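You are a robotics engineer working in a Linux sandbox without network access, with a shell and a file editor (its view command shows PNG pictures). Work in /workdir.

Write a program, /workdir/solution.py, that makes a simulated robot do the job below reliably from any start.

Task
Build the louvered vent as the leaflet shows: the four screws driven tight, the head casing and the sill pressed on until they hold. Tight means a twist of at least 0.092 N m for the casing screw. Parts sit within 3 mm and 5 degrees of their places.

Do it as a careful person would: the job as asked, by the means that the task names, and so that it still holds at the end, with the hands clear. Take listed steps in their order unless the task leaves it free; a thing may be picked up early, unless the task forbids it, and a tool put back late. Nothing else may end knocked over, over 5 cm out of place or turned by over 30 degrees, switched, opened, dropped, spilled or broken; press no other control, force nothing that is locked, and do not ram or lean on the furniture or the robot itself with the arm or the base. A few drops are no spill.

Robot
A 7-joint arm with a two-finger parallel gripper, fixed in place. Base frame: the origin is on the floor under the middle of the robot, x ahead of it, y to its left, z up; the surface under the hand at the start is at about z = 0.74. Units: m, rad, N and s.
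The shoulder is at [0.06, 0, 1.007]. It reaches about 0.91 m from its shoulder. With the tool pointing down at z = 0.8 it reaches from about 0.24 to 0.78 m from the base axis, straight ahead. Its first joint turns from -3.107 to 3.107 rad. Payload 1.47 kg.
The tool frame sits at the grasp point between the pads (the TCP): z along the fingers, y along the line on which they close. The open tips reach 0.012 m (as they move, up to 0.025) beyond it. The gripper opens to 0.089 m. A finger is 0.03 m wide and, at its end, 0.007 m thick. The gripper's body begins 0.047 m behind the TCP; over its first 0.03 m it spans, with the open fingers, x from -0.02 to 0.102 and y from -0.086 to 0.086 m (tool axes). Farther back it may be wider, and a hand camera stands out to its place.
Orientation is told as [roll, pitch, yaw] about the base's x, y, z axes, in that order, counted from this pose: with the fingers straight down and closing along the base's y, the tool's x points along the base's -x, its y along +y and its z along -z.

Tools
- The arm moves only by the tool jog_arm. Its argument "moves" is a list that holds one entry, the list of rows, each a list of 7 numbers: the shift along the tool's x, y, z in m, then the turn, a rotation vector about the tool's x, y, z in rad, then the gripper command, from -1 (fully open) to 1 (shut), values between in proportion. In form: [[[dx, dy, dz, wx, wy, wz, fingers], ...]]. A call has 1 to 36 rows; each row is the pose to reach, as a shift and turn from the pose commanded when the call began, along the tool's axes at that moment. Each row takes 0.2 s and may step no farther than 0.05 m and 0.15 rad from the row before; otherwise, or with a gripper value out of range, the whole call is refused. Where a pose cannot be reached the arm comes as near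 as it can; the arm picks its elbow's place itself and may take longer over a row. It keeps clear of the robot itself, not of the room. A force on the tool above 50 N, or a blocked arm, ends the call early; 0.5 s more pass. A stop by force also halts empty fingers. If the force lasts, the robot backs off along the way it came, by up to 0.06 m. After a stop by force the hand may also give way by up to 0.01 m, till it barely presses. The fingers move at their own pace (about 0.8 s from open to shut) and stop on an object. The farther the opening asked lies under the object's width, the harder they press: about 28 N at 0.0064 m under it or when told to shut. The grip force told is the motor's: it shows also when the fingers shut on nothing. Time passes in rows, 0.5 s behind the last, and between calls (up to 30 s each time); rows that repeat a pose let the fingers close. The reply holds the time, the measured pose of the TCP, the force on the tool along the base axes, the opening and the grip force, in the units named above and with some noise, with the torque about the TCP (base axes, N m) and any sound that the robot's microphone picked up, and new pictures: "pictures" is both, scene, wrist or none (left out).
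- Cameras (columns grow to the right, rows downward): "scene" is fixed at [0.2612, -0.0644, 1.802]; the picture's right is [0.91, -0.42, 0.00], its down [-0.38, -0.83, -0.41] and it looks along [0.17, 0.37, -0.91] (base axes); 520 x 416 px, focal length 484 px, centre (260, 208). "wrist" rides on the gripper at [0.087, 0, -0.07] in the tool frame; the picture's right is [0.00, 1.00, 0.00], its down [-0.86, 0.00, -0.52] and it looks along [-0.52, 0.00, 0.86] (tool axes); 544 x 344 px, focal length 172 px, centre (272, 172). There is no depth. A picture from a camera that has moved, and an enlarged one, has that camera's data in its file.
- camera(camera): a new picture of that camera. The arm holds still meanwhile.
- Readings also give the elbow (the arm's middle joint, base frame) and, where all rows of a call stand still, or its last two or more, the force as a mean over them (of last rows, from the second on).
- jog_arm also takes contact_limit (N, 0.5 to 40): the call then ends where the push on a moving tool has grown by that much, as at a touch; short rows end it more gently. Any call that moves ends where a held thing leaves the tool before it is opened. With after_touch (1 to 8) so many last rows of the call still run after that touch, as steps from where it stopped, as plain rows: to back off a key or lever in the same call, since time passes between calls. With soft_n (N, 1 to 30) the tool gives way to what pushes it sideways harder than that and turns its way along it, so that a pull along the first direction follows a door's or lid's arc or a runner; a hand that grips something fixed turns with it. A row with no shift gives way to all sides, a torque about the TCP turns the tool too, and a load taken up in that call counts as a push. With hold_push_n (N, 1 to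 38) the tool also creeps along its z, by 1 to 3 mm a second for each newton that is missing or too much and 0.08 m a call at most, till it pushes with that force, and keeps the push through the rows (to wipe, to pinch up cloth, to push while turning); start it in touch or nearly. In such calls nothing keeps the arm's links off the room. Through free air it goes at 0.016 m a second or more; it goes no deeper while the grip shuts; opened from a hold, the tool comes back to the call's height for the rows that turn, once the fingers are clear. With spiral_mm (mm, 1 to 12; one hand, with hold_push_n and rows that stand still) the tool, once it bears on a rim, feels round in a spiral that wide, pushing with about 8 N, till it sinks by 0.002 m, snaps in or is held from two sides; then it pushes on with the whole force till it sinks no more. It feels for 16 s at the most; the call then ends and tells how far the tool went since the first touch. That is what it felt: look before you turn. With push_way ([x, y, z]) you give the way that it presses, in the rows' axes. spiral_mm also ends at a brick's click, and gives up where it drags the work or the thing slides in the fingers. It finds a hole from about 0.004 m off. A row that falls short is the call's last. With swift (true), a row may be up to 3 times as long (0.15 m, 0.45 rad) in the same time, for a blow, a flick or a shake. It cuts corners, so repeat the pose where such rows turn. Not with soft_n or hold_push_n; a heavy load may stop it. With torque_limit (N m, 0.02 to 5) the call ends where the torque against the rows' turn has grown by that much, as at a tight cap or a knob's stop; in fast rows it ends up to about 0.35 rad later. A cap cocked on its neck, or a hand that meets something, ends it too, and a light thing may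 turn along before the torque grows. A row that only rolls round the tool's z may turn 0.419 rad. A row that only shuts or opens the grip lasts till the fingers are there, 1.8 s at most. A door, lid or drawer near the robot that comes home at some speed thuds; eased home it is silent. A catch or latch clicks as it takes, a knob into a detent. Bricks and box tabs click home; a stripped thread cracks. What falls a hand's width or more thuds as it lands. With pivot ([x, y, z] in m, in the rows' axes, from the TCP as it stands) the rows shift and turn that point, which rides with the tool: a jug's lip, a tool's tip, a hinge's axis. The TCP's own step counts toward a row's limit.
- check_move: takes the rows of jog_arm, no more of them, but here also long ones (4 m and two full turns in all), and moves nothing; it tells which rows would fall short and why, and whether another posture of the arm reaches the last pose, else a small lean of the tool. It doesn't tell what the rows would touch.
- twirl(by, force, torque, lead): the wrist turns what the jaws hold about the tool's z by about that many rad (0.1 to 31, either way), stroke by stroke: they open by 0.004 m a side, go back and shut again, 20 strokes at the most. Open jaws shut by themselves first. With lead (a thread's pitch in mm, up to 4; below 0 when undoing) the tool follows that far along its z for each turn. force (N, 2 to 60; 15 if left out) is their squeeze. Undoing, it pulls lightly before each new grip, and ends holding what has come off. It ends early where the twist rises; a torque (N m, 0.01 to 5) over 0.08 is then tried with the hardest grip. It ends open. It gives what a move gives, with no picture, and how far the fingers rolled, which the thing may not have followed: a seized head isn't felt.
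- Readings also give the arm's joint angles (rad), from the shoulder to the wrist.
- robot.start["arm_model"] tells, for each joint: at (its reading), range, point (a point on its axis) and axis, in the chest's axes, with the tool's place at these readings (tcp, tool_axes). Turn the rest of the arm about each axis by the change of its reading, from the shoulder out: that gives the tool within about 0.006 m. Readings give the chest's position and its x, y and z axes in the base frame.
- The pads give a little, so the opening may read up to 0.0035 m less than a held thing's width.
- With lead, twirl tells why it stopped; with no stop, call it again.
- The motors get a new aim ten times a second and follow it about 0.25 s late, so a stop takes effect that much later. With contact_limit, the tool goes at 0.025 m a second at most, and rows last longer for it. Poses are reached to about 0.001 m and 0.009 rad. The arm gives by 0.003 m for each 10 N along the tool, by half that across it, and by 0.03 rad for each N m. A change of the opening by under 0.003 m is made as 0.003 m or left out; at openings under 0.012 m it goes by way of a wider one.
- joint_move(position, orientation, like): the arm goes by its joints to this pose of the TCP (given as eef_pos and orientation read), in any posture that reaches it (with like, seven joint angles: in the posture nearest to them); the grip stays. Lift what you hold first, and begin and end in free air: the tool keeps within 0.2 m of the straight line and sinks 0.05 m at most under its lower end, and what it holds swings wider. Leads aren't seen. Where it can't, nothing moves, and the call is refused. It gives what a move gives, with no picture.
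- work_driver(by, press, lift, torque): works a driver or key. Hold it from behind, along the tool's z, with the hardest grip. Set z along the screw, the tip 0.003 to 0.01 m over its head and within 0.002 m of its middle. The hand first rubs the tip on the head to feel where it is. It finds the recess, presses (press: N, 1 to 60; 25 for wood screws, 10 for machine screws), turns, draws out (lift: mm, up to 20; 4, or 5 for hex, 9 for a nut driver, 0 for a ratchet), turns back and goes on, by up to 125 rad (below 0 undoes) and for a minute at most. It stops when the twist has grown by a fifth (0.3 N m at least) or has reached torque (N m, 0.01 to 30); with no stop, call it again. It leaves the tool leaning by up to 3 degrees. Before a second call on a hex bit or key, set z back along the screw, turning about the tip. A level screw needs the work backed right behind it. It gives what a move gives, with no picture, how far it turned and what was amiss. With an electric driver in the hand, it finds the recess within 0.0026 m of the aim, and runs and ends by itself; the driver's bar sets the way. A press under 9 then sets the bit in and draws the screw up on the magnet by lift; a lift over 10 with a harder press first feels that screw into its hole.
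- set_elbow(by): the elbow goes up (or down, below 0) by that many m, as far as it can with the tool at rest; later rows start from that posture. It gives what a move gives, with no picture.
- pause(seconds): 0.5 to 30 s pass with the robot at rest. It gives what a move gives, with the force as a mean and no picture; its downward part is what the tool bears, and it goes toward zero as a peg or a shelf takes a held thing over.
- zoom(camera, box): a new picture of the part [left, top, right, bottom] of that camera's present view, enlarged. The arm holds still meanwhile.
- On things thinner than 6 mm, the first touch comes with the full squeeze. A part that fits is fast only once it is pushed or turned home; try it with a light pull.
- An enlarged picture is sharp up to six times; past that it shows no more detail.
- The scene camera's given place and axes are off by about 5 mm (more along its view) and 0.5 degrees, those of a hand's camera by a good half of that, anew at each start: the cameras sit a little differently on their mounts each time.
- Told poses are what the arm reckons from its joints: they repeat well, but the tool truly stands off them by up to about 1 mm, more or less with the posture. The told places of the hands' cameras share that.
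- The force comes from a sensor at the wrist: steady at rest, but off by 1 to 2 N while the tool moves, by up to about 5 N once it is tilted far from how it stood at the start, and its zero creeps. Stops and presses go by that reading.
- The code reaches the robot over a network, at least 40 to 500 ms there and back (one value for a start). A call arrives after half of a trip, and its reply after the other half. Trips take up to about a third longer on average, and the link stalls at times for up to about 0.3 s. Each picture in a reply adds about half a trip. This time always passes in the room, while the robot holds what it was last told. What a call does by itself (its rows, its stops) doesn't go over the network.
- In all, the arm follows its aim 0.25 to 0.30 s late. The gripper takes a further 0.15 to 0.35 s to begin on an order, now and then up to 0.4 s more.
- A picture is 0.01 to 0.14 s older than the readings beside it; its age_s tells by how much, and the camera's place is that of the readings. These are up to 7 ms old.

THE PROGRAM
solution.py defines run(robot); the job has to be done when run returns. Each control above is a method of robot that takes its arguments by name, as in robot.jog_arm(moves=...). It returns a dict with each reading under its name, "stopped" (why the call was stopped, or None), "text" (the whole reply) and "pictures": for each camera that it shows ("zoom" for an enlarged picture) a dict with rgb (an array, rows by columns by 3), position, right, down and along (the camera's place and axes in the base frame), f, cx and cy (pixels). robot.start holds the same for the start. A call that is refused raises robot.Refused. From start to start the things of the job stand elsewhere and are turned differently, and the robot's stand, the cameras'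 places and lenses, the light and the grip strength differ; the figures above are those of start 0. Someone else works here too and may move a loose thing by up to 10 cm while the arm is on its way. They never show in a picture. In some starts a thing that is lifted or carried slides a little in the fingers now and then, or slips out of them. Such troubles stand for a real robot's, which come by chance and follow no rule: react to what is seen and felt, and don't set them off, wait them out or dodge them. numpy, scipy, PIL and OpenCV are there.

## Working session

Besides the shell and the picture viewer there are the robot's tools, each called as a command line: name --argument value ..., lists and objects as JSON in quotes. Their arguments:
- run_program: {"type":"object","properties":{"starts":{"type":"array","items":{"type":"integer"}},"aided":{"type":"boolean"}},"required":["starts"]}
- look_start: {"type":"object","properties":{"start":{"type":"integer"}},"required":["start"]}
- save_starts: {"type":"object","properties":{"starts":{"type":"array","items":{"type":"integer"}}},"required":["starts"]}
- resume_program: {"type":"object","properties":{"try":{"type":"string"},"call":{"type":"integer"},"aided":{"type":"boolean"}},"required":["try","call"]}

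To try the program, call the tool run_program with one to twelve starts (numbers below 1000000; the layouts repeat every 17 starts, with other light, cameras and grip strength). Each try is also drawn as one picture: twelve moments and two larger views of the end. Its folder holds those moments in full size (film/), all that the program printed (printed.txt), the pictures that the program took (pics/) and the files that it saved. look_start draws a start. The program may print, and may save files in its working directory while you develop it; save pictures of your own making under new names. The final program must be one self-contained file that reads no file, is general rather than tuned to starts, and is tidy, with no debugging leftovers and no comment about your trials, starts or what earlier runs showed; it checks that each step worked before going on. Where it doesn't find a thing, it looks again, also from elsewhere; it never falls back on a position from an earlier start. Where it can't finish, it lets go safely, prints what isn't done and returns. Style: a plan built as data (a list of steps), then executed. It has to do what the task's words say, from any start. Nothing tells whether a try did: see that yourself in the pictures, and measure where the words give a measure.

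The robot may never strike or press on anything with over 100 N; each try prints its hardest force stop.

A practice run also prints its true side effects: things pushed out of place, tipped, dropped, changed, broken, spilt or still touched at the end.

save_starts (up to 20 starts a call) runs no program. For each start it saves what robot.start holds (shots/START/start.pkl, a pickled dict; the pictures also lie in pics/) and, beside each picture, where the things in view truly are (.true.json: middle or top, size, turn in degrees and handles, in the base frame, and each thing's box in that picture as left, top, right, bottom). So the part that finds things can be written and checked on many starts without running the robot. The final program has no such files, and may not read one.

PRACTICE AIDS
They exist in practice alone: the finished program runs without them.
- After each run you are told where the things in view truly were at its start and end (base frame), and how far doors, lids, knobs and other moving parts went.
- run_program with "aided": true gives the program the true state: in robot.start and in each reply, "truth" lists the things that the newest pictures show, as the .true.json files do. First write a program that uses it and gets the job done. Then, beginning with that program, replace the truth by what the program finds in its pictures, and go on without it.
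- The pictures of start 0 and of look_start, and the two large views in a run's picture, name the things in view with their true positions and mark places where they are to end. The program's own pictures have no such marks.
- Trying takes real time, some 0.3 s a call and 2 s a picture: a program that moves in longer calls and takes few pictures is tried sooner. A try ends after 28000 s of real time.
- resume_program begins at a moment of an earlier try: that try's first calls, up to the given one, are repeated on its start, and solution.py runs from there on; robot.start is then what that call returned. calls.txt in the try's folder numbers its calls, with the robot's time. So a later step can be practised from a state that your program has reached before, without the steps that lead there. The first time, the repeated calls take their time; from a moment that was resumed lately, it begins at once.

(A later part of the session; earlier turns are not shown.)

run_program --starts '[34,36,37,38,39,40,42,43,45,46,49,50]'

```text
start 34: the program ran to its end; ended at 1061 s after 632 calls; force stops 0; side effects: none; picture: runs/061_start34/film.png
truly, at the start (base frame, m): louver slat middle [0.126, 0.55, 0.774], turned 45.0 degrees; louver slat middle [0.146, 0.57, 0.774], turned 45.0 degrees; louver slat middle [0.165, 0.59, 0.774], turned 45.0 degrees; louver slat middle [0.185, 0.61, 0.774], turned 45.0 degrees; louver slat middle [0.205, 0.629, 0.774], turned 45.0 degrees; louver slat middle [0.225, 0.649, 0.774], turned 45.0 degrees; louver slat middle [0.245, 0.669, 0.774], turned 45.0 degrees; louver slat middle [0.264, 0.689, 0.774], turned 45.0 degrees; louver slat middle [0.284, 0.709, 0.774], turned 45.0 degrees; side casing middle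 [0.297, 0.304, 0.746], turned -45.0 degrees; side casing middle [0.331, 0.399, 0.746], turned 135.0 degrees; head casing middle [0.563, 0.205, 0.755], turned -46.0 degrees; dark sill middle [0.608, 0.111, 0.753], turned 138.0 degrees; casing screw middle [0.435, 0.152, 0.743], turned -135.0 degrees; vent frame middle [0.463, 0.463, 0.769], turned -45.0 degrees; electric cross screwdriver middle [0.749, 0.338, 0.899], turned -26.0 degrees
truly, at the end (base frame, m): louver slat middle [0.384, 0.542, 0.767], turned -45.0 degrees; louver slat middle [0.543, 0.384, 0.767], turned -45.0 degrees; louver slat middle [0.523, 0.404, 0.767], turned -45.0 degrees; louver slat middle [0.503, 0.424, 0.767], turned -45.0 degrees; louver slat middle [0.483, 0.443, 0.767], turned -45.0 degrees; louver slat middle [0.464, 0.464, 0.767], turned -45.0 degrees; louver slat middle [0.444, 0.483, 0.767], turned -45.0 degrees; louver slat middle [0.424, 0.503, 0.767], turned -45.0 degrees; louver slat middle [0.404, 0.522, 0.767], turned -45.0 degrees; side casing middle [0.412, 0.41, 0.796], turned -45.0 degrees; side casing middle [0.516, 0.515, 0.796], turned -45.0 degrees; head casing middle [0.581, 0.346, 0.805], turned -45.0 degrees; dark sill middle [0.353, 0.573, 0.804], turned 135.0 degrees; casing screw middle [0.442, 0.59, 0.793], turned -81.0 degrees; casing screw middle [0.59, 0.441, 0.793], turned -95.0 degrees; casing screw middle [0.337, 0.485, 0.793], turned 26.0 degrees
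truly, parts that move: way bar (green end pushed in: it drives in; red: o slides from -5 (shut) to 5 (open) mm: 5 at the start, 5 to 5 on the way, 5 at the end; electric cross screwdriver shaft turns from 0 (shut) to 360 (open) degrees: -14.1 at the start, -7624.5 to -14.1 on the way, -7624.5 at the end
[248] near side casing: the side casing slipped out of the fingers
[307] stand screw 1: the fingers missed the screw
[600] set the head casing on: the head casing slipped out of the fingers
[632] The vent is built.

start 36: the program ran to its end; ended at 1988 s after 1090 calls; force stops 0; side effects: vent drivers power is still touched; picture: runs/061_start36/film.png
truly, at the start (base frame, m): louver slat middle [0.197, 0.479, 0.774], turned 45.0 degrees; louver slat middle [0.216, 0.499, 0.774], turned 45.0 degrees; louver slat middle [0.236, 0.519, 0.774], turned 45.0 degrees; louver slat middle [0.256, 0.539, 0.774], turned 45.0 degrees; louver slat middle [0.276, 0.559, 0.774], turned 45.0 degrees; louver slat middle [0.296, 0.578, 0.774], turned 45.0 degrees; louver slat middle [0.315, 0.598, 0.774], turned 45.0 degrees; louver slat middle [0.335, 0.618, 0.774], turned 45.0 degrees; louver slat middle [0.355, 0.638, 0.774], turned 45.0 degrees; side casing middle [0.376, 0.235, 0.746], turned -45.0 degrees; side casing middle [0.365, 0.328, 0.746], turned -50.0 degrees; head casing middle [0.704, 0.172, 0.755], turned -45.0 degrees; dark sill middle [0.744, 0.078, 0.753], turned -50.0 degrees; vent frame middle [0.534, 0.392, 0.769], turned -45.0 degrees
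truly, at the end (base frame, m): louver slat middle [0.448, 0.317, 0.782], turned 174.0 degrees; louver slat middle [0.253, 0.322, 0.769], turned 174.0 degrees; louver slat middle [0.281, 0.321, 0.771], turned 174.0 degrees; louver slat middle [0.308, 0.32, 0.773], turned 174.0 degrees; louver slat middle [0.336, 0.32, 0.775], turned 174.0 degrees; louver slat middle [0.364, 0.319, 0.776], turned 174.0 degrees; louver slat middle [0.392, 0.318, 0.778], turned 174.0 degrees; louver slat middle [0.42, 0.317, 0.78], turned 174.0 degrees; side casing middle [0.333, 0.245, 0.799], turned -2.0 degrees; side casing middle [0.336, 0.392, 0.809], turned -2.0 degrees; head casing middle [0.704, 0.172, 0.755], turned -45.0 degrees; dark sill middle [0.744, 0.078, 0.753], turned -50.0 degrees; electric cross screwdriver middle [0.553, 0.266, 0.982], turned -45.0 degrees; way bar (green end pushed in: it drives in; red: o middle [0.554, 0.257, 0.932], slid to 0.005 (shut -0.005, open 0.005); electric cross screwdriver shaft middle [0.562, 0.256, 0.879], turned to -126933.2 degrees (shut 0.0, open 360.0); vent frame middle [0.336, 0.32, 0.777], turned 178.0 degrees
truly, parts that move: way bar (green end pushed in: it drives in; red: o slides from -5 (shut) to 5 (open) mm: 5 at the start, 5 to 5 on the way, 5 at the end; electric cross screwdriver shaft turns from 0 (shut) to 360 (open) degrees: -15.2 at the start, -126933 to -15.2 on the way, -126933 at the end
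[537] drive screw 3: the screw is not tight
[559] drive screw 3: the screw is not tight
[611] drive screw 3: the screw is not tight
[673] drive screw 3: the screw is not tight
[703] drive screw 4: the screw is not tight
[725] drive screw 4: the screw is not tight
[797] drive screw 4: the screw is not tight
[854] drive screw 4: the screw is not tight
[913] drive screw 4: the screw is not tight
[971] drive screw 4: the screw is not tight
[1032] drive screw 4: the screw is not tight
[1089] drive screw 4: the screw is not tight
[1090] Not done: drive screw 4 and the steps after it

start 37: the program ran to its end; ended at 1272 s after 668 calls; force stops 0; side effects: none; picture: runs/061_start37/film.png
truly, at the start (base frame, m): louver slat middle [0.197, 0.409, 0.774], turned 45.0 degrees; louver slat middle [0.216, 0.428, 0.774], turned 45.0 degrees; louver slat middle [0.236, 0.448, 0.774], turned 45.0 degrees; louver slat middle [0.256, 0.468, 0.774], turned 45.0 degrees; louver slat middle [0.276, 0.488, 0.774], turned 45.0 degrees; louver slat middle [0.296, 0.508, 0.774], turned 45.0 degrees; louver slat middle [0.315, 0.527, 0.774], turned 45.0 degrees; louver slat middle [0.335, 0.547, 0.774], turned 45.0 degrees; louver slat middle [0.355, 0.567, 0.774], turned 45.0 degrees; side casing middle [0.298, 0.242, 0.746], turned -41.0 degrees; side casing middle [0.408, 0.248, 0.746], turned -44.0 degrees; head casing middle [0.598, 0.069, 0.755], turned -34.0 degrees; dark sill middle [0.7, 0.01, 0.753], turned -43.0 degrees; casing screw middle [0.879, -0.081, 0.743], turned 13.0 degrees; casing screw middle [0.808, -0.049, 0.743], turned -38.0 degrees; vent frame middle [0.534, 0.322, 0.769], turned -45.0 degrees
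truly, at the end (base frame, m): louver slat middle [0.455, 0.401, 0.767], turned -45.0 degrees; louver slat middle [0.613, 0.242, 0.767], turned -45.0 degrees; louver slat middle [0.594, 0.263, 0.767], turned -45.0 degrees; louver slat middle [0.574, 0.282, 0.767], turned -45.0 degrees; louver slat middle [0.554, 0.302, 0.767], turned -45.0 degrees; louver slat middle [0.534, 0.322, 0.767], turned -45.0 degrees; louver slat middle [0.514, 0.341, 0.767], turned -45.0 degrees; louver slat middle [0.495, 0.362, 0.767], turned -45.0 degrees; louver slat middle [0.475, 0.381, 0.767], turned -45.0 degrees; side casing middle [0.483, 0.269, 0.796], turned -45.0 degrees; side casing middle [0.587, 0.374, 0.796], turned -45.0 degrees; head casing middle [0.651, 0.205, 0.805], turned -45.0 degrees; dark sill middle [0.424, 0.432, 0.804], turned -45.0 degrees; casing screw middle [0.513, 0.448, 0.793], turned -61.0 degrees; casing screw middle [0.557, 0.195, 0.793], turned -30.0 degrees; casing screw middle [0.661, 0.3, 0.793], turned -120.0 degrees
truly, parts that move: way bar (green end pushed in: it drives in; red: o slides from -5 (shut) to 5 (open) mm: 5 at the start, 5 to 5 on the way, 5 at the end
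[509] drive screw 3: the screw is not tight
[537] drive screw 3: the screw is not tight
[668] The vent is built.

start 38: the program ran to its end; ended at 1688 s after 760 calls; force stops 0; side effects: none; picture: runs/061_start38/film.png
truly, at the start (base frame, m): louver slat middle [0.126, 0.409, 0.774], turned 45.0 degrees; louver slat middle [0.146, 0.428, 0.774], turned 45.0 degrees; louver slat middle [0.166, 0.448, 0.774], turned 45.0 degrees; louver slat middle [0.185, 0.468, 0.774], turned 45.0 degrees; louver slat middle [0.205, 0.488, 0.774], turned 45.0 degrees; louver slat middle [0.225, 0.508, 0.774], turned 45.0 degrees; louver slat middle [0.245, 0.527, 0.774], turned 45.0 degrees; louver slat middle [0.265, 0.547, 0.774], turned 45.0 degrees; louver slat middle [0.284, 0.567, 0.774], turned 45.0 degrees; side casing middle [0.31, 0.173, 0.746], turned -39.0 degrees; side casing middle [0.379, 0.218, 0.746], turned -45.0 degrees; head casing middle [0.54, 0.049, 0.755], turned 116.0 degrees; dark sill middle [0.633, -0.005, 0.753], turned -37.0 degrees; casing screw middle [0.539, -0.103, 0.743], turned -86.0 degrees; electric cross screwdriver middle [0.676, 0.179, 0.899], turned -44.0 degrees; way bar (green end pushed in: it drives in; red: o middle [0.673, 0.176, 0.848], slid to 0.005 (shut -0.005, open 0.005)
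truly, at the end (base frame, m): louver slat middle [0.4, 0.321, 0.783], turned 146.0 degrees; louver slat middle [0.587, 0.197, 0.783], turned -34.0 degrees; louver slat middle [0.564, 0.212, 0.783], turned -34.0 degrees; louver slat middle [0.54, 0.228, 0.783], turned -34.0 degrees; louver slat middle [0.517, 0.244, 0.783], turned -34.0 degrees; louver slat middle [0.494, 0.259, 0.783], turned -34.0 degrees; louver slat middle [0.47, 0.274, 0.783], turned -34.0 degrees; louver slat middle [0.447, 0.29, 0.783], turned 146.0 degrees; louver slat middle [0.424, 0.306, 0.783], turned -34.0 degrees; side casing middle [0.535, 0.321, 0.812], turned 146.0 degrees; side casing middle [0.453, 0.197, 0.812], turned -33.0 degrees; head casing middle [0.54, 0.049, 0.755], turned 116.0 degrees; dark sill middle [0.355, 0.436, 0.769], turned -44.0 degrees; casing screw middle [0.448, 0.379, 0.809], turned -51.0 degrees; casing screw middle [0.366, 0.256, 0.809], turned -33.0 degrees; vent frame middle [0.494, 0.259, 0.785], turned -34.0 degrees
truly, parts that move: way bar (green end pushed in: it drives in; red: o slides from -5 (shut) to 5 (open) mm: 5 at the start, 4.9 to 5 on the way, 5 at the end; electric cross screwdriver shaft turns from 0 (shut) to 360 (open) degrees: -15 at the start, -26697.5 to -15 on the way, -26697.5 at the end
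[74] slat 2: the slat slipped out of the fingers
[543] drive screw 4: the screw is not tight
[565] drive screw 4: the screw is not tight
[622] drive screw 4: the screw is not tight
[647] put the driver back: the driver slipped out of the fingers
[668] set the sill on: the sill slipped out of the fingers
[695] press the sill: the sill did not snap home
[704] press the sill: the sill did not snap home
[713] press the sill: the sill did not snap home
[722] press the sill: the sill did not snap home
[731] press the sill: the sill did not snap home
[740] press the sill: the sill did not snap home
[749] press the sill: the sill did not snap home
[759] press the sill: the sill did not snap home
[760] Not done: press the sill and the steps after it

start 39: the program ran to its end; ended at 1065 s after 591 calls; force stops 0; side effects: none; picture: runs/061_start39/film.png
truly, at the start (base frame, m): louver slat middle [0.161, 0.444, 0.774], turned 45.0 degrees; louver slat middle [0.181, 0.464, 0.774], turned 45.0 degrees; louver slat middle [0.201, 0.484, 0.774], turned 45.0 degrees; louver slat middle [0.221, 0.503, 0.774], turned 45.0 degrees; louver slat middle [0.241, 0.523, 0.774], turned 45.0 degrees; louver slat middle [0.26, 0.543, 0.774], turned 45.0 degrees; louver slat middle [0.28, 0.563, 0.774], turned 45.0 degrees; louver slat middle [0.3, 0.583, 0.774], turned 45.0 degrees; louver slat middle [0.32, 0.602, 0.774], turned 45.0 degrees; side casing middle [0.328, 0.215, 0.746], turned -47.0 degrees; side casing middle [0.345, 0.295, 0.746], turned -48.0 degrees; head casing middle [0.591, 0.105, 0.755], turned -45.0 degrees; dark sill middle [0.695, 0.054, 0.753], turned -45.0 degrees; casing screw middle [0.57, -0.019, 0.743], turned -142.0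 degrees; electric cross screwdriver middle [0.783, 0.246, 0.899], turned -47.0 degrees; cross screwdriver middle [0.842, 0.185, 0.841], turned -47.0 degrees
truly, at the end (base frame, m): louver slat middle [0.42, 0.437, 0.767], turned -45.0 degrees; louver slat middle [0.578, 0.278, 0.767], turned -45.0 degrees; louver slat middle [0.558, 0.298, 0.767], turned -45.0 degrees; louver slat middle [0.538, 0.318, 0.767], turned -45.0 degrees; louver slat middle [0.518, 0.338, 0.767], turned -45.0 degrees; louver slat middle [0.499, 0.358, 0.767], turned -45.0 degrees; louver slat middle [0.479, 0.378, 0.767], turned -45.0 degrees; louver slat middle [0.459, 0.397, 0.767], turned -45.0 degrees; louver slat middle [0.439, 0.417, 0.767], turned -45.0 degrees; side casing middle [0.447, 0.305, 0.796], turned -45.0 degrees; side casing middle [0.551, 0.41, 0.796], turned -45.0 degrees; head casing middle [0.616, 0.241, 0.805], turned -45.0 degrees; dark sill middle [0.389, 0.468, 0.804], turned -45.0 degrees; casing screw middle [0.625, 0.336, 0.793], turned -78.0 degrees; casing screw middle [0.372, 0.379, 0.793], turned -6.0 degrees; casing screw middle [0.521, 0.231, 0.793], turned 5.0 degrees
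truly, parts that move: way bar (green end pushed in: it drives in; red: o slides from -5 (shut) to 5 (open) mm: 5 at the start, 5 to 5 on the way, 5 at the end; electric cross screwdriver shaft turns from 0 (shut) to 360 (open) degrees: -0.2 at the start, -7501.7 to -0.2 on the way, -7501.7 at the end
[591] The vent is built.

start 40: the program ran to its end; ended at 1160 s after 604 calls; force stops 0; side effects: none; picture: runs/061_start40/film.png
truly, at the start (base frame, m): louver slat middle [0.091, 0.515, 0.774], turned 45.0 degrees; louver slat middle [0.11, 0.535, 0.774], turned 45.0 degrees; louver slat middle [0.13, 0.554, 0.774], turned 45.0 degrees; louver slat middle [0.15, 0.574, 0.774], turned 45.0 degrees; louver slat middle [0.17, 0.594, 0.774], turned 45.0 degrees; louver slat middle [0.19, 0.614, 0.774], turned 45.0 degrees; louver slat middle [0.209, 0.634, 0.774], turned 45.0 degrees; louver slat middle [0.229, 0.653, 0.774], turned 45.0 degrees; louver slat middle [0.249, 0.673, 0.774], turned 45.0 degrees; side casing middle [0.197, 0.334, 0.746], turned -47.0 degrees; side casing middle [0.365, 0.277, 0.746], turned -50.0 degrees; head casing middle [0.54, 0.151, 0.755], turned -43.0 degrees; dark sill middle [0.56, 0.09, 0.753], turned -46.0 degrees; casing screw middle [0.732, 0.144, 0.743], turned -61.0 degrees; casing screw middle [0.736, 0.049, 0.743], turned -173.0 degrees; casing screw middle [0.624, -0.048, 0.743], turned -136.0 degrees
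truly, at the end (base frame, m): louver slat middle [0.349, 0.508, 0.767], turned -45.0 degrees; louver slat middle [0.508, 0.349, 0.767], turned -45.0 degrees; louver slat middle [0.487, 0.369, 0.767], turned -45.0 degrees; louver slat middle [0.468, 0.389, 0.767], turned -45.0 degrees; louver slat middle [0.448, 0.408, 0.767], turned -45.0 degrees; louver slat middle [0.428, 0.429, 0.767], turned -45.0 degrees; louver slat middle [0.409, 0.448, 0.767], turned -45.0 degrees; louver slat middle [0.389, 0.468, 0.767], turned -45.0 degrees; louver slat middle [0.369, 0.488, 0.767], turned -45.0 degrees; side casing middle [0.376, 0.376, 0.796], turned 135.0 degrees; side casing middle [0.481, 0.48, 0.796], turned 135.0 degrees; head casing middle [0.545, 0.311, 0.805], turned -45.0 degrees; dark sill middle [0.318, 0.538, 0.804], turned -45.0 degrees; casing screw middle [0.45, 0.302, 0.793], turned -55.0 degrees; casing screw middle [0.302, 0.45, 0.793], turned 47.0 degrees; casing screw middle [0.555, 0.406, 0.793], turned 111.0 degrees
[410] stand screw 4: the screw is no longer seen where it was
[572] set the head casing on: the head casing slipped out of the fingers
[604] The vent is built.

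start 42: the program ran to its end; ended at 1197 s after 680 calls; force stops 0; side effects: none; picture: runs/061_start42/film.png
truly, at the start (base frame, m): louver slat middle [0.428, 0.45, 0.774], turned 0.0 degrees; louver slat middle [0.456, 0.45, 0.774], turned 0.0 degrees; louver slat middle [0.484, 0.45, 0.774], turned 0.0 degrees; louver slat middle [0.512, 0.45, 0.774], turned 0.0 degrees; louver slat middle [0.54, 0.45, 0.774], turned 0.0 degrees; louver slat middle [0.568, 0.45, 0.774], turned 0.0 degrees; louver slat middle [0.596, 0.45, 0.774], turned 0.0 degrees; louver slat middle [0.624, 0.45, 0.774], turned 0.0 degrees; louver slat middle [0.652, 0.45, 0.774], turned 0.0 degrees; side casing middle [0.366, 0.27, 0.746], turned 92.0 degrees; side casing middle [0.45, 0.17, 0.746], turned -99.0 degrees; head casing middle [0.515, -0.089, 0.755], turned -100.0 degrees; dark sill middle [0.381, -0.256, 0.753], turned 11.0 degrees; casing screw middle [0.461, -0.223, 0.743], turned 162.0 degrees; casing screw middle [0.411, -0.003, 0.743], turned 147.0 degrees
truly, at the end (base frame, m): louver slat middle [0.606, 0.262, 0.767], turned -90.0 degrees; louver slat middle [0.606, 0.038, 0.767], turned -90.0 degrees; louver slat middle [0.605, 0.066, 0.767], turned -90.0 degrees; louver slat middle [0.606, 0.094, 0.767], turned -90.0 degrees; louver slat middle [0.606, 0.122, 0.767], turned -90.0 degrees; louver slat middle [0.606, 0.15, 0.767], turned -90.0 degrees; louver slat middle [0.605, 0.178, 0.767], turned -90.0 degrees; louver slat middle [0.606, 0.206, 0.767], turned -90.0 degrees; louver slat middle [0.606, 0.234, 0.767], turned -90.0 degrees; side casing middle [0.532, 0.15, 0.796], turned -90.0 degrees; side casing middle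 [0.68, 0.149, 0.796], turned 90.0 degrees; head casing middle [0.606, -0.016, 0.805], turned -90.0 degrees; dark sill middle [0.606, 0.305, 0.804], turned 90.0 degrees; casing screw middle [0.68, 0.044, 0.793], turned -139.0 degrees; casing screw middle [0.68, 0.254, 0.793], turned -84.0 degrees; casing screw middle [0.532, 0.044, 0.793], turned -45.0 degrees
truly, parts that move: way bar (green end pushed in: it drives in; red: o slides from -5 (shut) to 5 (open) mm: 5 at the start, 5 to 5 on the way, 5 at the end; electric cross screwdriver shaft turns from 0 (shut) to 360 (open) degrees: -3784 at the start, -22371.8 to -3784 on the way, -22371.8 at the end
[287] stand screw 1: the screw is no longer seen where it was
[497] drive screw 3: the screw is not tight
[519] drive screw 3: the screw is not tight
[571] drive screw 3: the screw is not tight
[680] The vent is built.

start 43: the program ran to its end; ended at 1184 s after 690 calls; force stops 0; side effects: none; picture: runs/061_start43/film.png
truly, at the start (base frame, m): louver slat middle [0.378, 0.15, 0.774], turned 0.0 degrees; louver slat middle [0.406, 0.15, 0.774], turned 0.0 degrees; louver slat middle [0.434, 0.15, 0.774], turned 0.0 degrees; louver slat middle [0.462, 0.15, 0.774], turned 0.0 degrees; louver slat middle [0.49, 0.15, 0.774], turned 0.0 degrees; louver slat middle [0.518, 0.15, 0.774], turned 0.0 degrees; louver slat middle [0.546, 0.15, 0.774], turned 0.0 degrees; louver slat middle [0.574, 0.15, 0.774], turned 0.0 degrees; louver slat middle [0.602, 0.15, 0.774], turned 0.0 degrees; side casing middle [0.346, -0.115, 0.746], turned -91.0 degrees; side casing middle [0.409, -0.129, 0.746], turned -87.0 degrees; head casing middle [0.43, -0.404, 0.755], turned -90.0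 degrees; dark sill middle [0.402, -0.501, 0.753], turned 92.0 degrees; electric cross screwdriver middle [0.618, -0.418, 0.899], turned -88.0 degrees; way bar (green end pushed in: it drives in; red: o middle [0.613, -0.418, 0.848], slid to 0.005 (shut -0.005, open 0.005); cross screwdriver middle [0.622, -0.501, 0.841], turned -88.0 degrees
truly, at the end (base frame, m): louver slat middle [0.556, -0.038, 0.767], turned 90.0 degrees; louver slat middle [0.556, -0.262, 0.767], turned 90.0 degrees; louver slat middle [0.556, -0.234, 0.767], turned -90.0 degrees; louver slat middle [0.556, -0.206, 0.767], turned -90.0 degrees; louver slat middle [0.556, -0.178, 0.767], turned -90.0 degrees; louver slat middle [0.556, -0.15, 0.767], turned -90.0 degrees; louver slat middle [0.556, -0.122, 0.767], turned -90.0 degrees; louver slat middle [0.556, -0.094, 0.767], turned -90.0 degrees; louver slat middle [0.556, -0.066, 0.767], turned -90.0 degrees; side casing middle [0.482, -0.15, 0.796], turned -90.0 degrees; side casing middle [0.63, -0.15, 0.796], turned 90.0 degrees; head casing middle [0.556, -0.315, 0.805], turned -90.0 degrees; dark sill middle [0.556, 0.006, 0.804], turned 90.0 degrees; casing screw middle [0.482, -0.045, 0.793], turned -63.0 degrees; casing screw middle [0.482, -0.255, 0.793], turned 4.0 degrees; casing screw middle [0.63, -0.255, 0.793], turned -164.0 degrees
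truly, parts that move: way bar (green end pushed in: it drives in; red: o slides from -5 (shut) to 5 (open) mm: 5 at the start, 5 to 5 on the way, 5 at the end; electric cross screwdriver shaft turns from 0 (shut) to 360 (open) degrees: -0.2 at the start, -25562 to -0.2 on the way, -25562 at the end
[284] stand screw 1: the fingers missed the screw
[522] drive screw 3: the screw is not tight
[544] drive screw 3: the screw is not tight
[596] drive screw 3: the screw is not tight
[689] The vent is built.

start 45: the program ran to its end; ended at 1106 s after 547 calls; force stops 0; side effects: none; picture: runs/061_start45/film.png
truly, at the start (base frame, m): louver slat middle [0.161, 0.373, 0.774], turned 45.0 degrees; louver slat middle [0.181, 0.393, 0.774], turned 45.0 degrees; louver slat middle [0.201, 0.413, 0.774], turned 45.0 degrees; louver slat middle [0.221, 0.433, 0.774], turned 45.0 degrees; louver slat middle [0.241, 0.452, 0.774], turned 45.0 degrees; louver slat middle [0.26, 0.472, 0.774], turned 45.0 degrees; louver slat middle [0.28, 0.492, 0.774], turned 45.0 degrees; louver slat middle [0.3, 0.512, 0.774], turned 45.0 degrees; louver slat middle [0.32, 0.532, 0.774], turned 45.0 degrees; side casing middle [0.321, 0.152, 0.746], turned -50.0 degrees; side casing middle [0.369, 0.213, 0.746], turned -45.0 degrees; head casing middle [0.598, 0.023, 0.755], turned -43.0 degrees; dark sill middle [0.669, -0.022, 0.753], turned -31.0 degrees; vent frame middle [0.499, 0.286, 0.769], turned -45.0 degrees
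truly, at the end (base frame, m): louver slat middle [0.419, 0.366, 0.767], turned 135.0 degrees; louver slat middle [0.578, 0.208, 0.767], turned 135.0 degrees; louver slat middle [0.558, 0.228, 0.767], turned -45.0 degrees; louver slat middle [0.538, 0.247, 0.767], turned -45.0 degrees; louver slat middle [0.518, 0.267, 0.767], turned -45.0 degrees; louver slat middle [0.499, 0.287, 0.767], turned -45.0 degrees; louver slat middle [0.479, 0.307, 0.767], turned -45.0 degrees; louver slat middle [0.459, 0.327, 0.767], turned -45.0 degrees; louver slat middle [0.44, 0.347, 0.767], turned -45.0 degrees; side casing middle [0.447, 0.234, 0.796], turned -45.0 degrees; side casing middle [0.551, 0.339, 0.796], turned 135.0 degrees; head casing middle [0.616, 0.17, 0.805], turned -45.0 degrees; dark sill middle [0.389, 0.397, 0.804], turned -45.0 degrees; casing screw middle [0.477, 0.413, 0.793], turned -29.0 degrees; casing screw middle [0.521, 0.16, 0.793], turned -36.0 degrees; casing screw middle [0.625, 0.265, 0.793], turned -79.0 degrees
truly, parts that move: way bar (green end pushed in: it drives in; red: o slides from -5 (shut) to 5 (open) mm: 5 at the start, 5 to 5 on the way, 5 at the end; electric cross screwdriver shaft turns from 0 (shut) to 360 (open) degrees: -0.4 at the start, -7558.4 to -0.4 on the way, -7558.3 at the end
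[547] The vent is built.

start 46: the program ran to its end; ended at 1193 s after 647 calls; force stops 0; side effects: none; picture: runs/061_start46/film.png
truly, at the start (base frame, m): louver slat middle [0.161, 0.373, 0.774], turned 45.0 degrees; louver slat middle [0.181, 0.393, 0.774], turned 45.0 degrees; louver slat middle [0.201, 0.413, 0.774], turned 45.0 degrees; louver slat middle [0.221, 0.433, 0.774], turned 45.0 degrees; louver slat middle [0.241, 0.452, 0.774], turned 45.0 degrees; louver slat middle [0.26, 0.472, 0.774], turned 45.0 degrees; louver slat middle [0.28, 0.492, 0.774], turned 45.0 degrees; louver slat middle [0.3, 0.512, 0.774], turned 45.0 degrees; louver slat middle [0.32, 0.532, 0.774], turned 45.0 degrees; side casing middle [0.302, 0.157, 0.746], turned -45.0 degrees; side casing middle [0.439, 0.146, 0.746], turned -42.0 degrees; head casing middle [0.587, -0.011, 0.755], turned -49.0 degrees; dark sill middle [0.643, -0.035, 0.753], turned -45.0 degrees; casing screw middle [0.726, -0.18, 0.743], turned -11.0 degrees; casing screw middle [0.626, -0.133, 0.743], turned -117.0 degrees; casing screw middle [0.412, 0.024, 0.743], turned -146.0 degrees
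truly, at the end (base frame, m): louver slat middle [0.42, 0.366, 0.767], turned 135.0 degrees; louver slat middle [0.579, 0.208, 0.767], turned -45.0 degrees; louver slat middle [0.559, 0.227, 0.767], turned -45.0 degrees; louver slat middle [0.539, 0.247, 0.767], turned -45.0 degrees; louver slat middle [0.519, 0.267, 0.767], turned -45.0 degrees; louver slat middle [0.499, 0.286, 0.767], turned -45.0 degrees; louver slat middle [0.479, 0.306, 0.767], turned -45.0 degrees; louver slat middle [0.459, 0.326, 0.767], turned -45.0 degrees; louver slat middle [0.44, 0.346, 0.767], turned -45.0 degrees; side casing middle [0.447, 0.234, 0.796], turned -45.0 degrees; side casing middle [0.552, 0.338, 0.796], turned -45.0 degrees; head casing middle [0.616, 0.169, 0.805], turned -45.0 degrees; dark sill middle [0.389, 0.397, 0.804], turned 135.0 degrees; casing screw middle [0.626, 0.264, 0.793], turned -32.0 degrees; casing screw middle [0.373, 0.308, 0.793], turned -6.0 degrees; casing screw middle [0.521, 0.16, 0.793], turned -147.0 degrees
truly, parts that move: way bar (green end pushed in: it drives in; red: o slides from -5 (shut) to 5 (open) mm: 5 at the start, 5 to 5 on the way, 5 at the end
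[347] stand screw 2: the fingers missed the screw
[421] stand screw 4: the screw slipped out of the fingers
[436] stand screw 4: the fingers missed the screw
[586] set the sill on: the sill slipped out of the fingers
[647] The vent is built.

start 49: the program ran to its end; ended at 1085 s after 601 calls; force stops 0; side effects: none; picture: runs/061_start49/film.png
truly, at the start (base frame, m): louver slat middle [0.328, 0.2, 0.774], turned 0.0 degrees; louver slat middle [0.356, 0.2, 0.774], turned 0.0 degrees; louver slat middle [0.384, 0.2, 0.774], turned 0.0 degrees; louver slat middle [0.412, 0.2, 0.774], turned 0.0 degrees; louver slat middle [0.44, 0.2, 0.774], turned 0.0 degrees; louver slat middle [0.468, 0.2, 0.774], turned 0.0 degrees; louver slat middle [0.496, 0.2, 0.774], turned 0.0 degrees; louver slat middle [0.524, 0.2, 0.774], turned 0.0 degrees; louver slat middle [0.552, 0.2, 0.774], turned 0.0 degrees; side casing middle [0.289, -0.032, 0.746], turned -87.0 degrees; side casing middle [0.379, -0.128, 0.746], turned -95.0 degrees; head casing middle [0.363, -0.357, 0.755], turned -79.0 degrees; dark sill middle [0.38, -0.43, 0.753], turned -90.0 degrees; casing screw middle [0.267, -0.505, 0.743], turned 129.0 degrees; casing screw middle [0.289, -0.561, 0.743], turned -105.0 degrees; casing screw middle [0.463, -0.465, 0.743], turned -110.0 degrees
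truly, at the end (base frame, m): louver slat middle [0.506, 0.013, 0.767], turned 90.0 degrees; louver slat middle [0.506, -0.211, 0.767], turned 90.0 degrees; louver slat middle [0.505, -0.183, 0.767], turned 90.0 degrees; louver slat middle [0.506, -0.155, 0.767], turned -90.0 degrees; louver slat middle [0.506, -0.127, 0.767], turned -90.0 degrees; louver slat middle [0.505, -0.099, 0.767], turned -90.0 degrees; louver slat middle [0.505, -0.071, 0.767], turned -90.0 degrees; louver slat middle [0.505, -0.043, 0.767], turned -90.0 degrees; louver slat middle [0.506, -0.015, 0.767], turned -90.0 degrees; side casing middle [0.579, -0.1, 0.796], turned 90.0 degrees; side casing middle [0.432, -0.099, 0.796], turned -90.0 degrees; head casing middle [0.506, -0.265, 0.805], turned -90.0 degrees; dark sill middle [0.505, 0.057, 0.804], turned -90.0 degrees; casing screw middle [0.579, 0.006, 0.793], turned -162.0 degrees; casing screw middle [0.58, -0.204, 0.793], turned -129.0 degrees; casing screw middle [0.431, 0.005, 0.793], turned -20.0 degrees
truly, parts that move: way bar (green end pushed in: it drives in; red: o slides from -5 (shut) to 5 (open) mm: 5 at the start, 5 to 5 on the way, 5 at the end; electric cross screwdriver shaft turns from 0 (shut) to 360 (open) degrees: -0 at the start, -7473.4 to -0 on the way, -7473.3 at the end
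[253] near side casing: the fingers missed the side casing
[601] The vent is built.

start 50: the program ran to its end; ended at 1356 s after 793 calls; force stops 0; side effects: none; picture: runs/061_start50/film.png
truly, at the start (base frame, m): louver slat middle [0.161, 0.515, 0.774], turned 45.0 degrees; louver slat middle [0.181, 0.535, 0.774], turned 45.0 degrees; louver slat middle [0.201, 0.554, 0.774], turned 45.0 degrees; louver slat middle [0.221, 0.574, 0.774], turned 45.0 degrees; louver slat middle [0.241, 0.594, 0.774], turned 45.0 degrees; louver slat middle [0.26, 0.614, 0.774], turned 45.0 degrees; louver slat middle [0.28, 0.634, 0.774], turned 45.0 degrees; louver slat middle [0.3, 0.653, 0.774], turned 45.0 degrees; louver slat middle [0.32, 0.673, 0.774], turned 45.0 degrees; side casing middle [0.312, 0.304, 0.746], turned -49.0 degrees; side casing middle [0.354, 0.383, 0.746], turned -45.0 degrees; head casing middle [0.582, 0.163, 0.755], turned -44.0 degrees; dark sill middle [0.643, 0.089, 0.753], turned -56.0 degrees; casing screw middle [0.719, 0.017, 0.743], turned -17.0 degrees
truly, at the end (base frame, m): louver slat middle [0.42, 0.508, 0.767], turned -45.0 degrees; louver slat middle [0.578, 0.349, 0.767], turned -45.0 degrees; louver slat middle [0.558, 0.369, 0.767], turned -45.0 degrees; louver slat middle [0.539, 0.389, 0.767], turned -45.0 degrees; louver slat middle [0.519, 0.409, 0.767], turned -45.0 degrees; louver slat middle [0.498, 0.428, 0.767], turned -45.0 degrees; louver slat middle [0.479, 0.449, 0.767], turned -45.0 degrees; louver slat middle [0.459, 0.468, 0.767], turned -45.0 degrees; louver slat middle [0.44, 0.488, 0.767], turned -45.0 degrees; side casing middle [0.446, 0.376, 0.796], turned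 135.0 degrees; side casing middle [0.551, 0.481, 0.796], turned -45.0 degrees; head casing middle [0.582, 0.163, 0.755], turned -44.0 degrees; dark sill middle [0.643, 0.089, 0.753], turned -56.0 degrees; casing screw middle [0.363, 0.443, 0.811], turned -17.0 degrees; vent frame middle [0.499, 0.428, 0.769], turned -45.0 degrees
truly, parts that move: way bar (green end pushed in: it drives in; red: o slides from -5 (shut) to 5 (open) mm: 5 at the start, 5 to 5 on the way, 5 at the end
[340] stand screw 2: the screw does not come to lie where it can be taken
[374] stand screw 2: the fingers missed the screw
[466] stand screw 3: the arm was stopped on its way: fell short
[566] stand screw 3: the screw does not go into its hole
[625] stand screw 4: no screw was found
[648] stand screw 4: no screw was found
[671] stand screw 4: no screw was found
[696] stand screw 4: no screw was found
[721] stand screw 4: no screw was found
[746] stand screw 4: no screw was found
[767] stand screw 4: no screw was found
[792] stand screw 4: no screw was found
[793] Not done: stand screw 4 and the steps after it
```

```bash
cd /workdir/dev && cat > dv.sh <<'E'
#!/bin/bash
# dv.sh RUN FROM N
sed -n "/$2/,\$p" /workdir/runs/$1/log.txt | grep -vE "UNWIND|search|fit " | sed -E "s/ +/ /g; s/stopped in row [0-9]+: //; s/jog_arm //; s/'//g; s/\[ /[/g; s/ \]/]/g; s/\. / /g; s/\.\]/]/g; s/ q \[.*//; s/(\.[0-9][0-9][0-9][0-9])[0-9]+/\1/g; s/stop: //; s/ \[\] F/ F/; s/contact_limit/cl/; s/hold_push_n/hp/" | cut -c1-${W:-120} | head -${3:-40}
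E
chmod +x dv.sh; ./dv.sh 061_start42 "== drive screw 2" 48
```

```text
[471] == drive screw 2 t 848.6
[474] {cl: 3} touch F [-0.5, -0.4, -1.6] M [0.12, -0.08, 0.06] gap 0.042 z 0.9981
[474] feel short 3.5 tcp [60.8 72.9 258.5]
[476] BIT 0.6442 [1.4 -0.6 -0] [0.8 0.9 195.5] [True]
[479] {cl: 3} touch F [-0.5, -0.6, -1.6] M [0.09, -0.06, 0.05] gap 0.042 z 1.0103
[479] feel short 8.2 tcp [105.5 72.6 270.7]
[479] drive [0 0 0] 0.0121
[480] {hp: 8} F [-1.9, -0.5, 4.1] M [0.13, 0.24, 0.07] gap 0.042 z 1.0089
[481] {hp: 10} F [-2.0, -0.4, 5.0] M [0.12, 0.23, 0.08] gap 0.042 z 1.0055
[482] {hp: 10} F [-2.1, -0.5, 5.2] M [0.09, 0.22, 0.08] gap 0.042 z 1.0018
[483] {hp: 10} [heard: click] F [-1.0, -0.9, 6.8] M [0.02, 0.22, 0.68] gap 0.042 z 0.999
[488] FOLLOW fell short
[488] == drive screw 3 t 876.1
[489] {} [heard: click] F [-0.4, -0.7, -2.8] M [0.12, -0.07, 0.04] gap 0.042 z 1.0445
[491] {cl: 3} touch F [-0.4, -0.5, -1.8] M [0.14, -0.09, 0.05] gap 0.042 z 0.998
[491] feel short 3.9 tcp [-60.6 -74.4 258.4]
[493] BIT 0.2758 [-6.8 4.6 0] [0.8 0.9 195.4] [True]
[496] feel short -0.8 tcp [-105.6 -74.8 261.6]
[496] drive [0 0 0] 0.0031
[497] PRINT drive screw 3: the screw is not tight
[501] {cl: 3} touch F [-0.5, -0.1, -2.0] M [0.12, -0.09, 0.06] gap 0.042 z 0.998
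[501] feel short 4.0 tcp [-55.2 -74.5 258.4]
[503] BIT 0.2913 [-6.9 3.9 -0] [0.8 0.9 195.4] [True]
[506] feel short -0.0 tcp [-105.5 -74.7 262.4]
[506] drive [0 0 0] 0.0039
[509] feel short 0.5 tcp [-105.1 -72.3 262.9]
[509] drive [0 0 0] 0.0044
[512] feel short -0.7 tcp [-107.8 -74.6 261.7]
[512] drive [0 0 0] 0.0032
[515] feel short 0.1 tcp [-105.7 -77.1 262.5]
[515] drive [-0 0 0] 0.0040
[518] feel short 0.5 tcp [-103.1 -74.7 262.9]
[518] drive [-0 -0 0] 0.0044
[519] PRINT drive screw 3: the screw is not tight
[523] {cl: 3} touch F [-0.3, -0.3, -2.2] M [0.06, -0.12, 0.06] gap 0.042 z 0.998
[523] feel short 4.0 tcp [-50.2 -74.7 258.4]
[525] BIT 0.3394 [-7.7 3.9 -0] [0.8 0.9 195.4] [True]
[528] feel short -0.1 tcp [-105.7 -74.3 262.3]
[528] drive [0 0 0] 0.0039
[529] {hp: 8} F [-0.6, -0.3, 4.5] M [-0.08, 0.0, 0.06] gap 0.042 z 0.9982
[530] {hp: 10} F [-2.9, -0.1, 7.2] M [-0.08, 0.45, -0.01] gap 0.042 z 0.9979
[531] {hp: 10} F [-2.8, -0.1, 7.0] M [-0.06, 0.41, 0.0] gap 0.042 z 0.9981
[532] {hp: 10} F [-1.8, -0.1, 6.3] M [-0.12, 0.25, 0.01] gap 0.042 z 0.9981
[537] feel short -0.5 tcp [-105.6 -72.6 261.9]
[537] drive [0 0 0] 0.0035
[538] {hp: 8} F [-0.7, -0.4, 4.2] M [-0.02, -0.04, 0.07] gap 0.042 z 0.9981
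[539] {hp: 10} F [-2.9, -0.7, 5.4] M [0.0, 0.32, 0.02] gap 0.042 z 0.998
[540] {hp: 10} F [-2.8, -0.3, 6.8] M [-0.09, 0.41, 0.0] gap 0.042 z 0.9979
```

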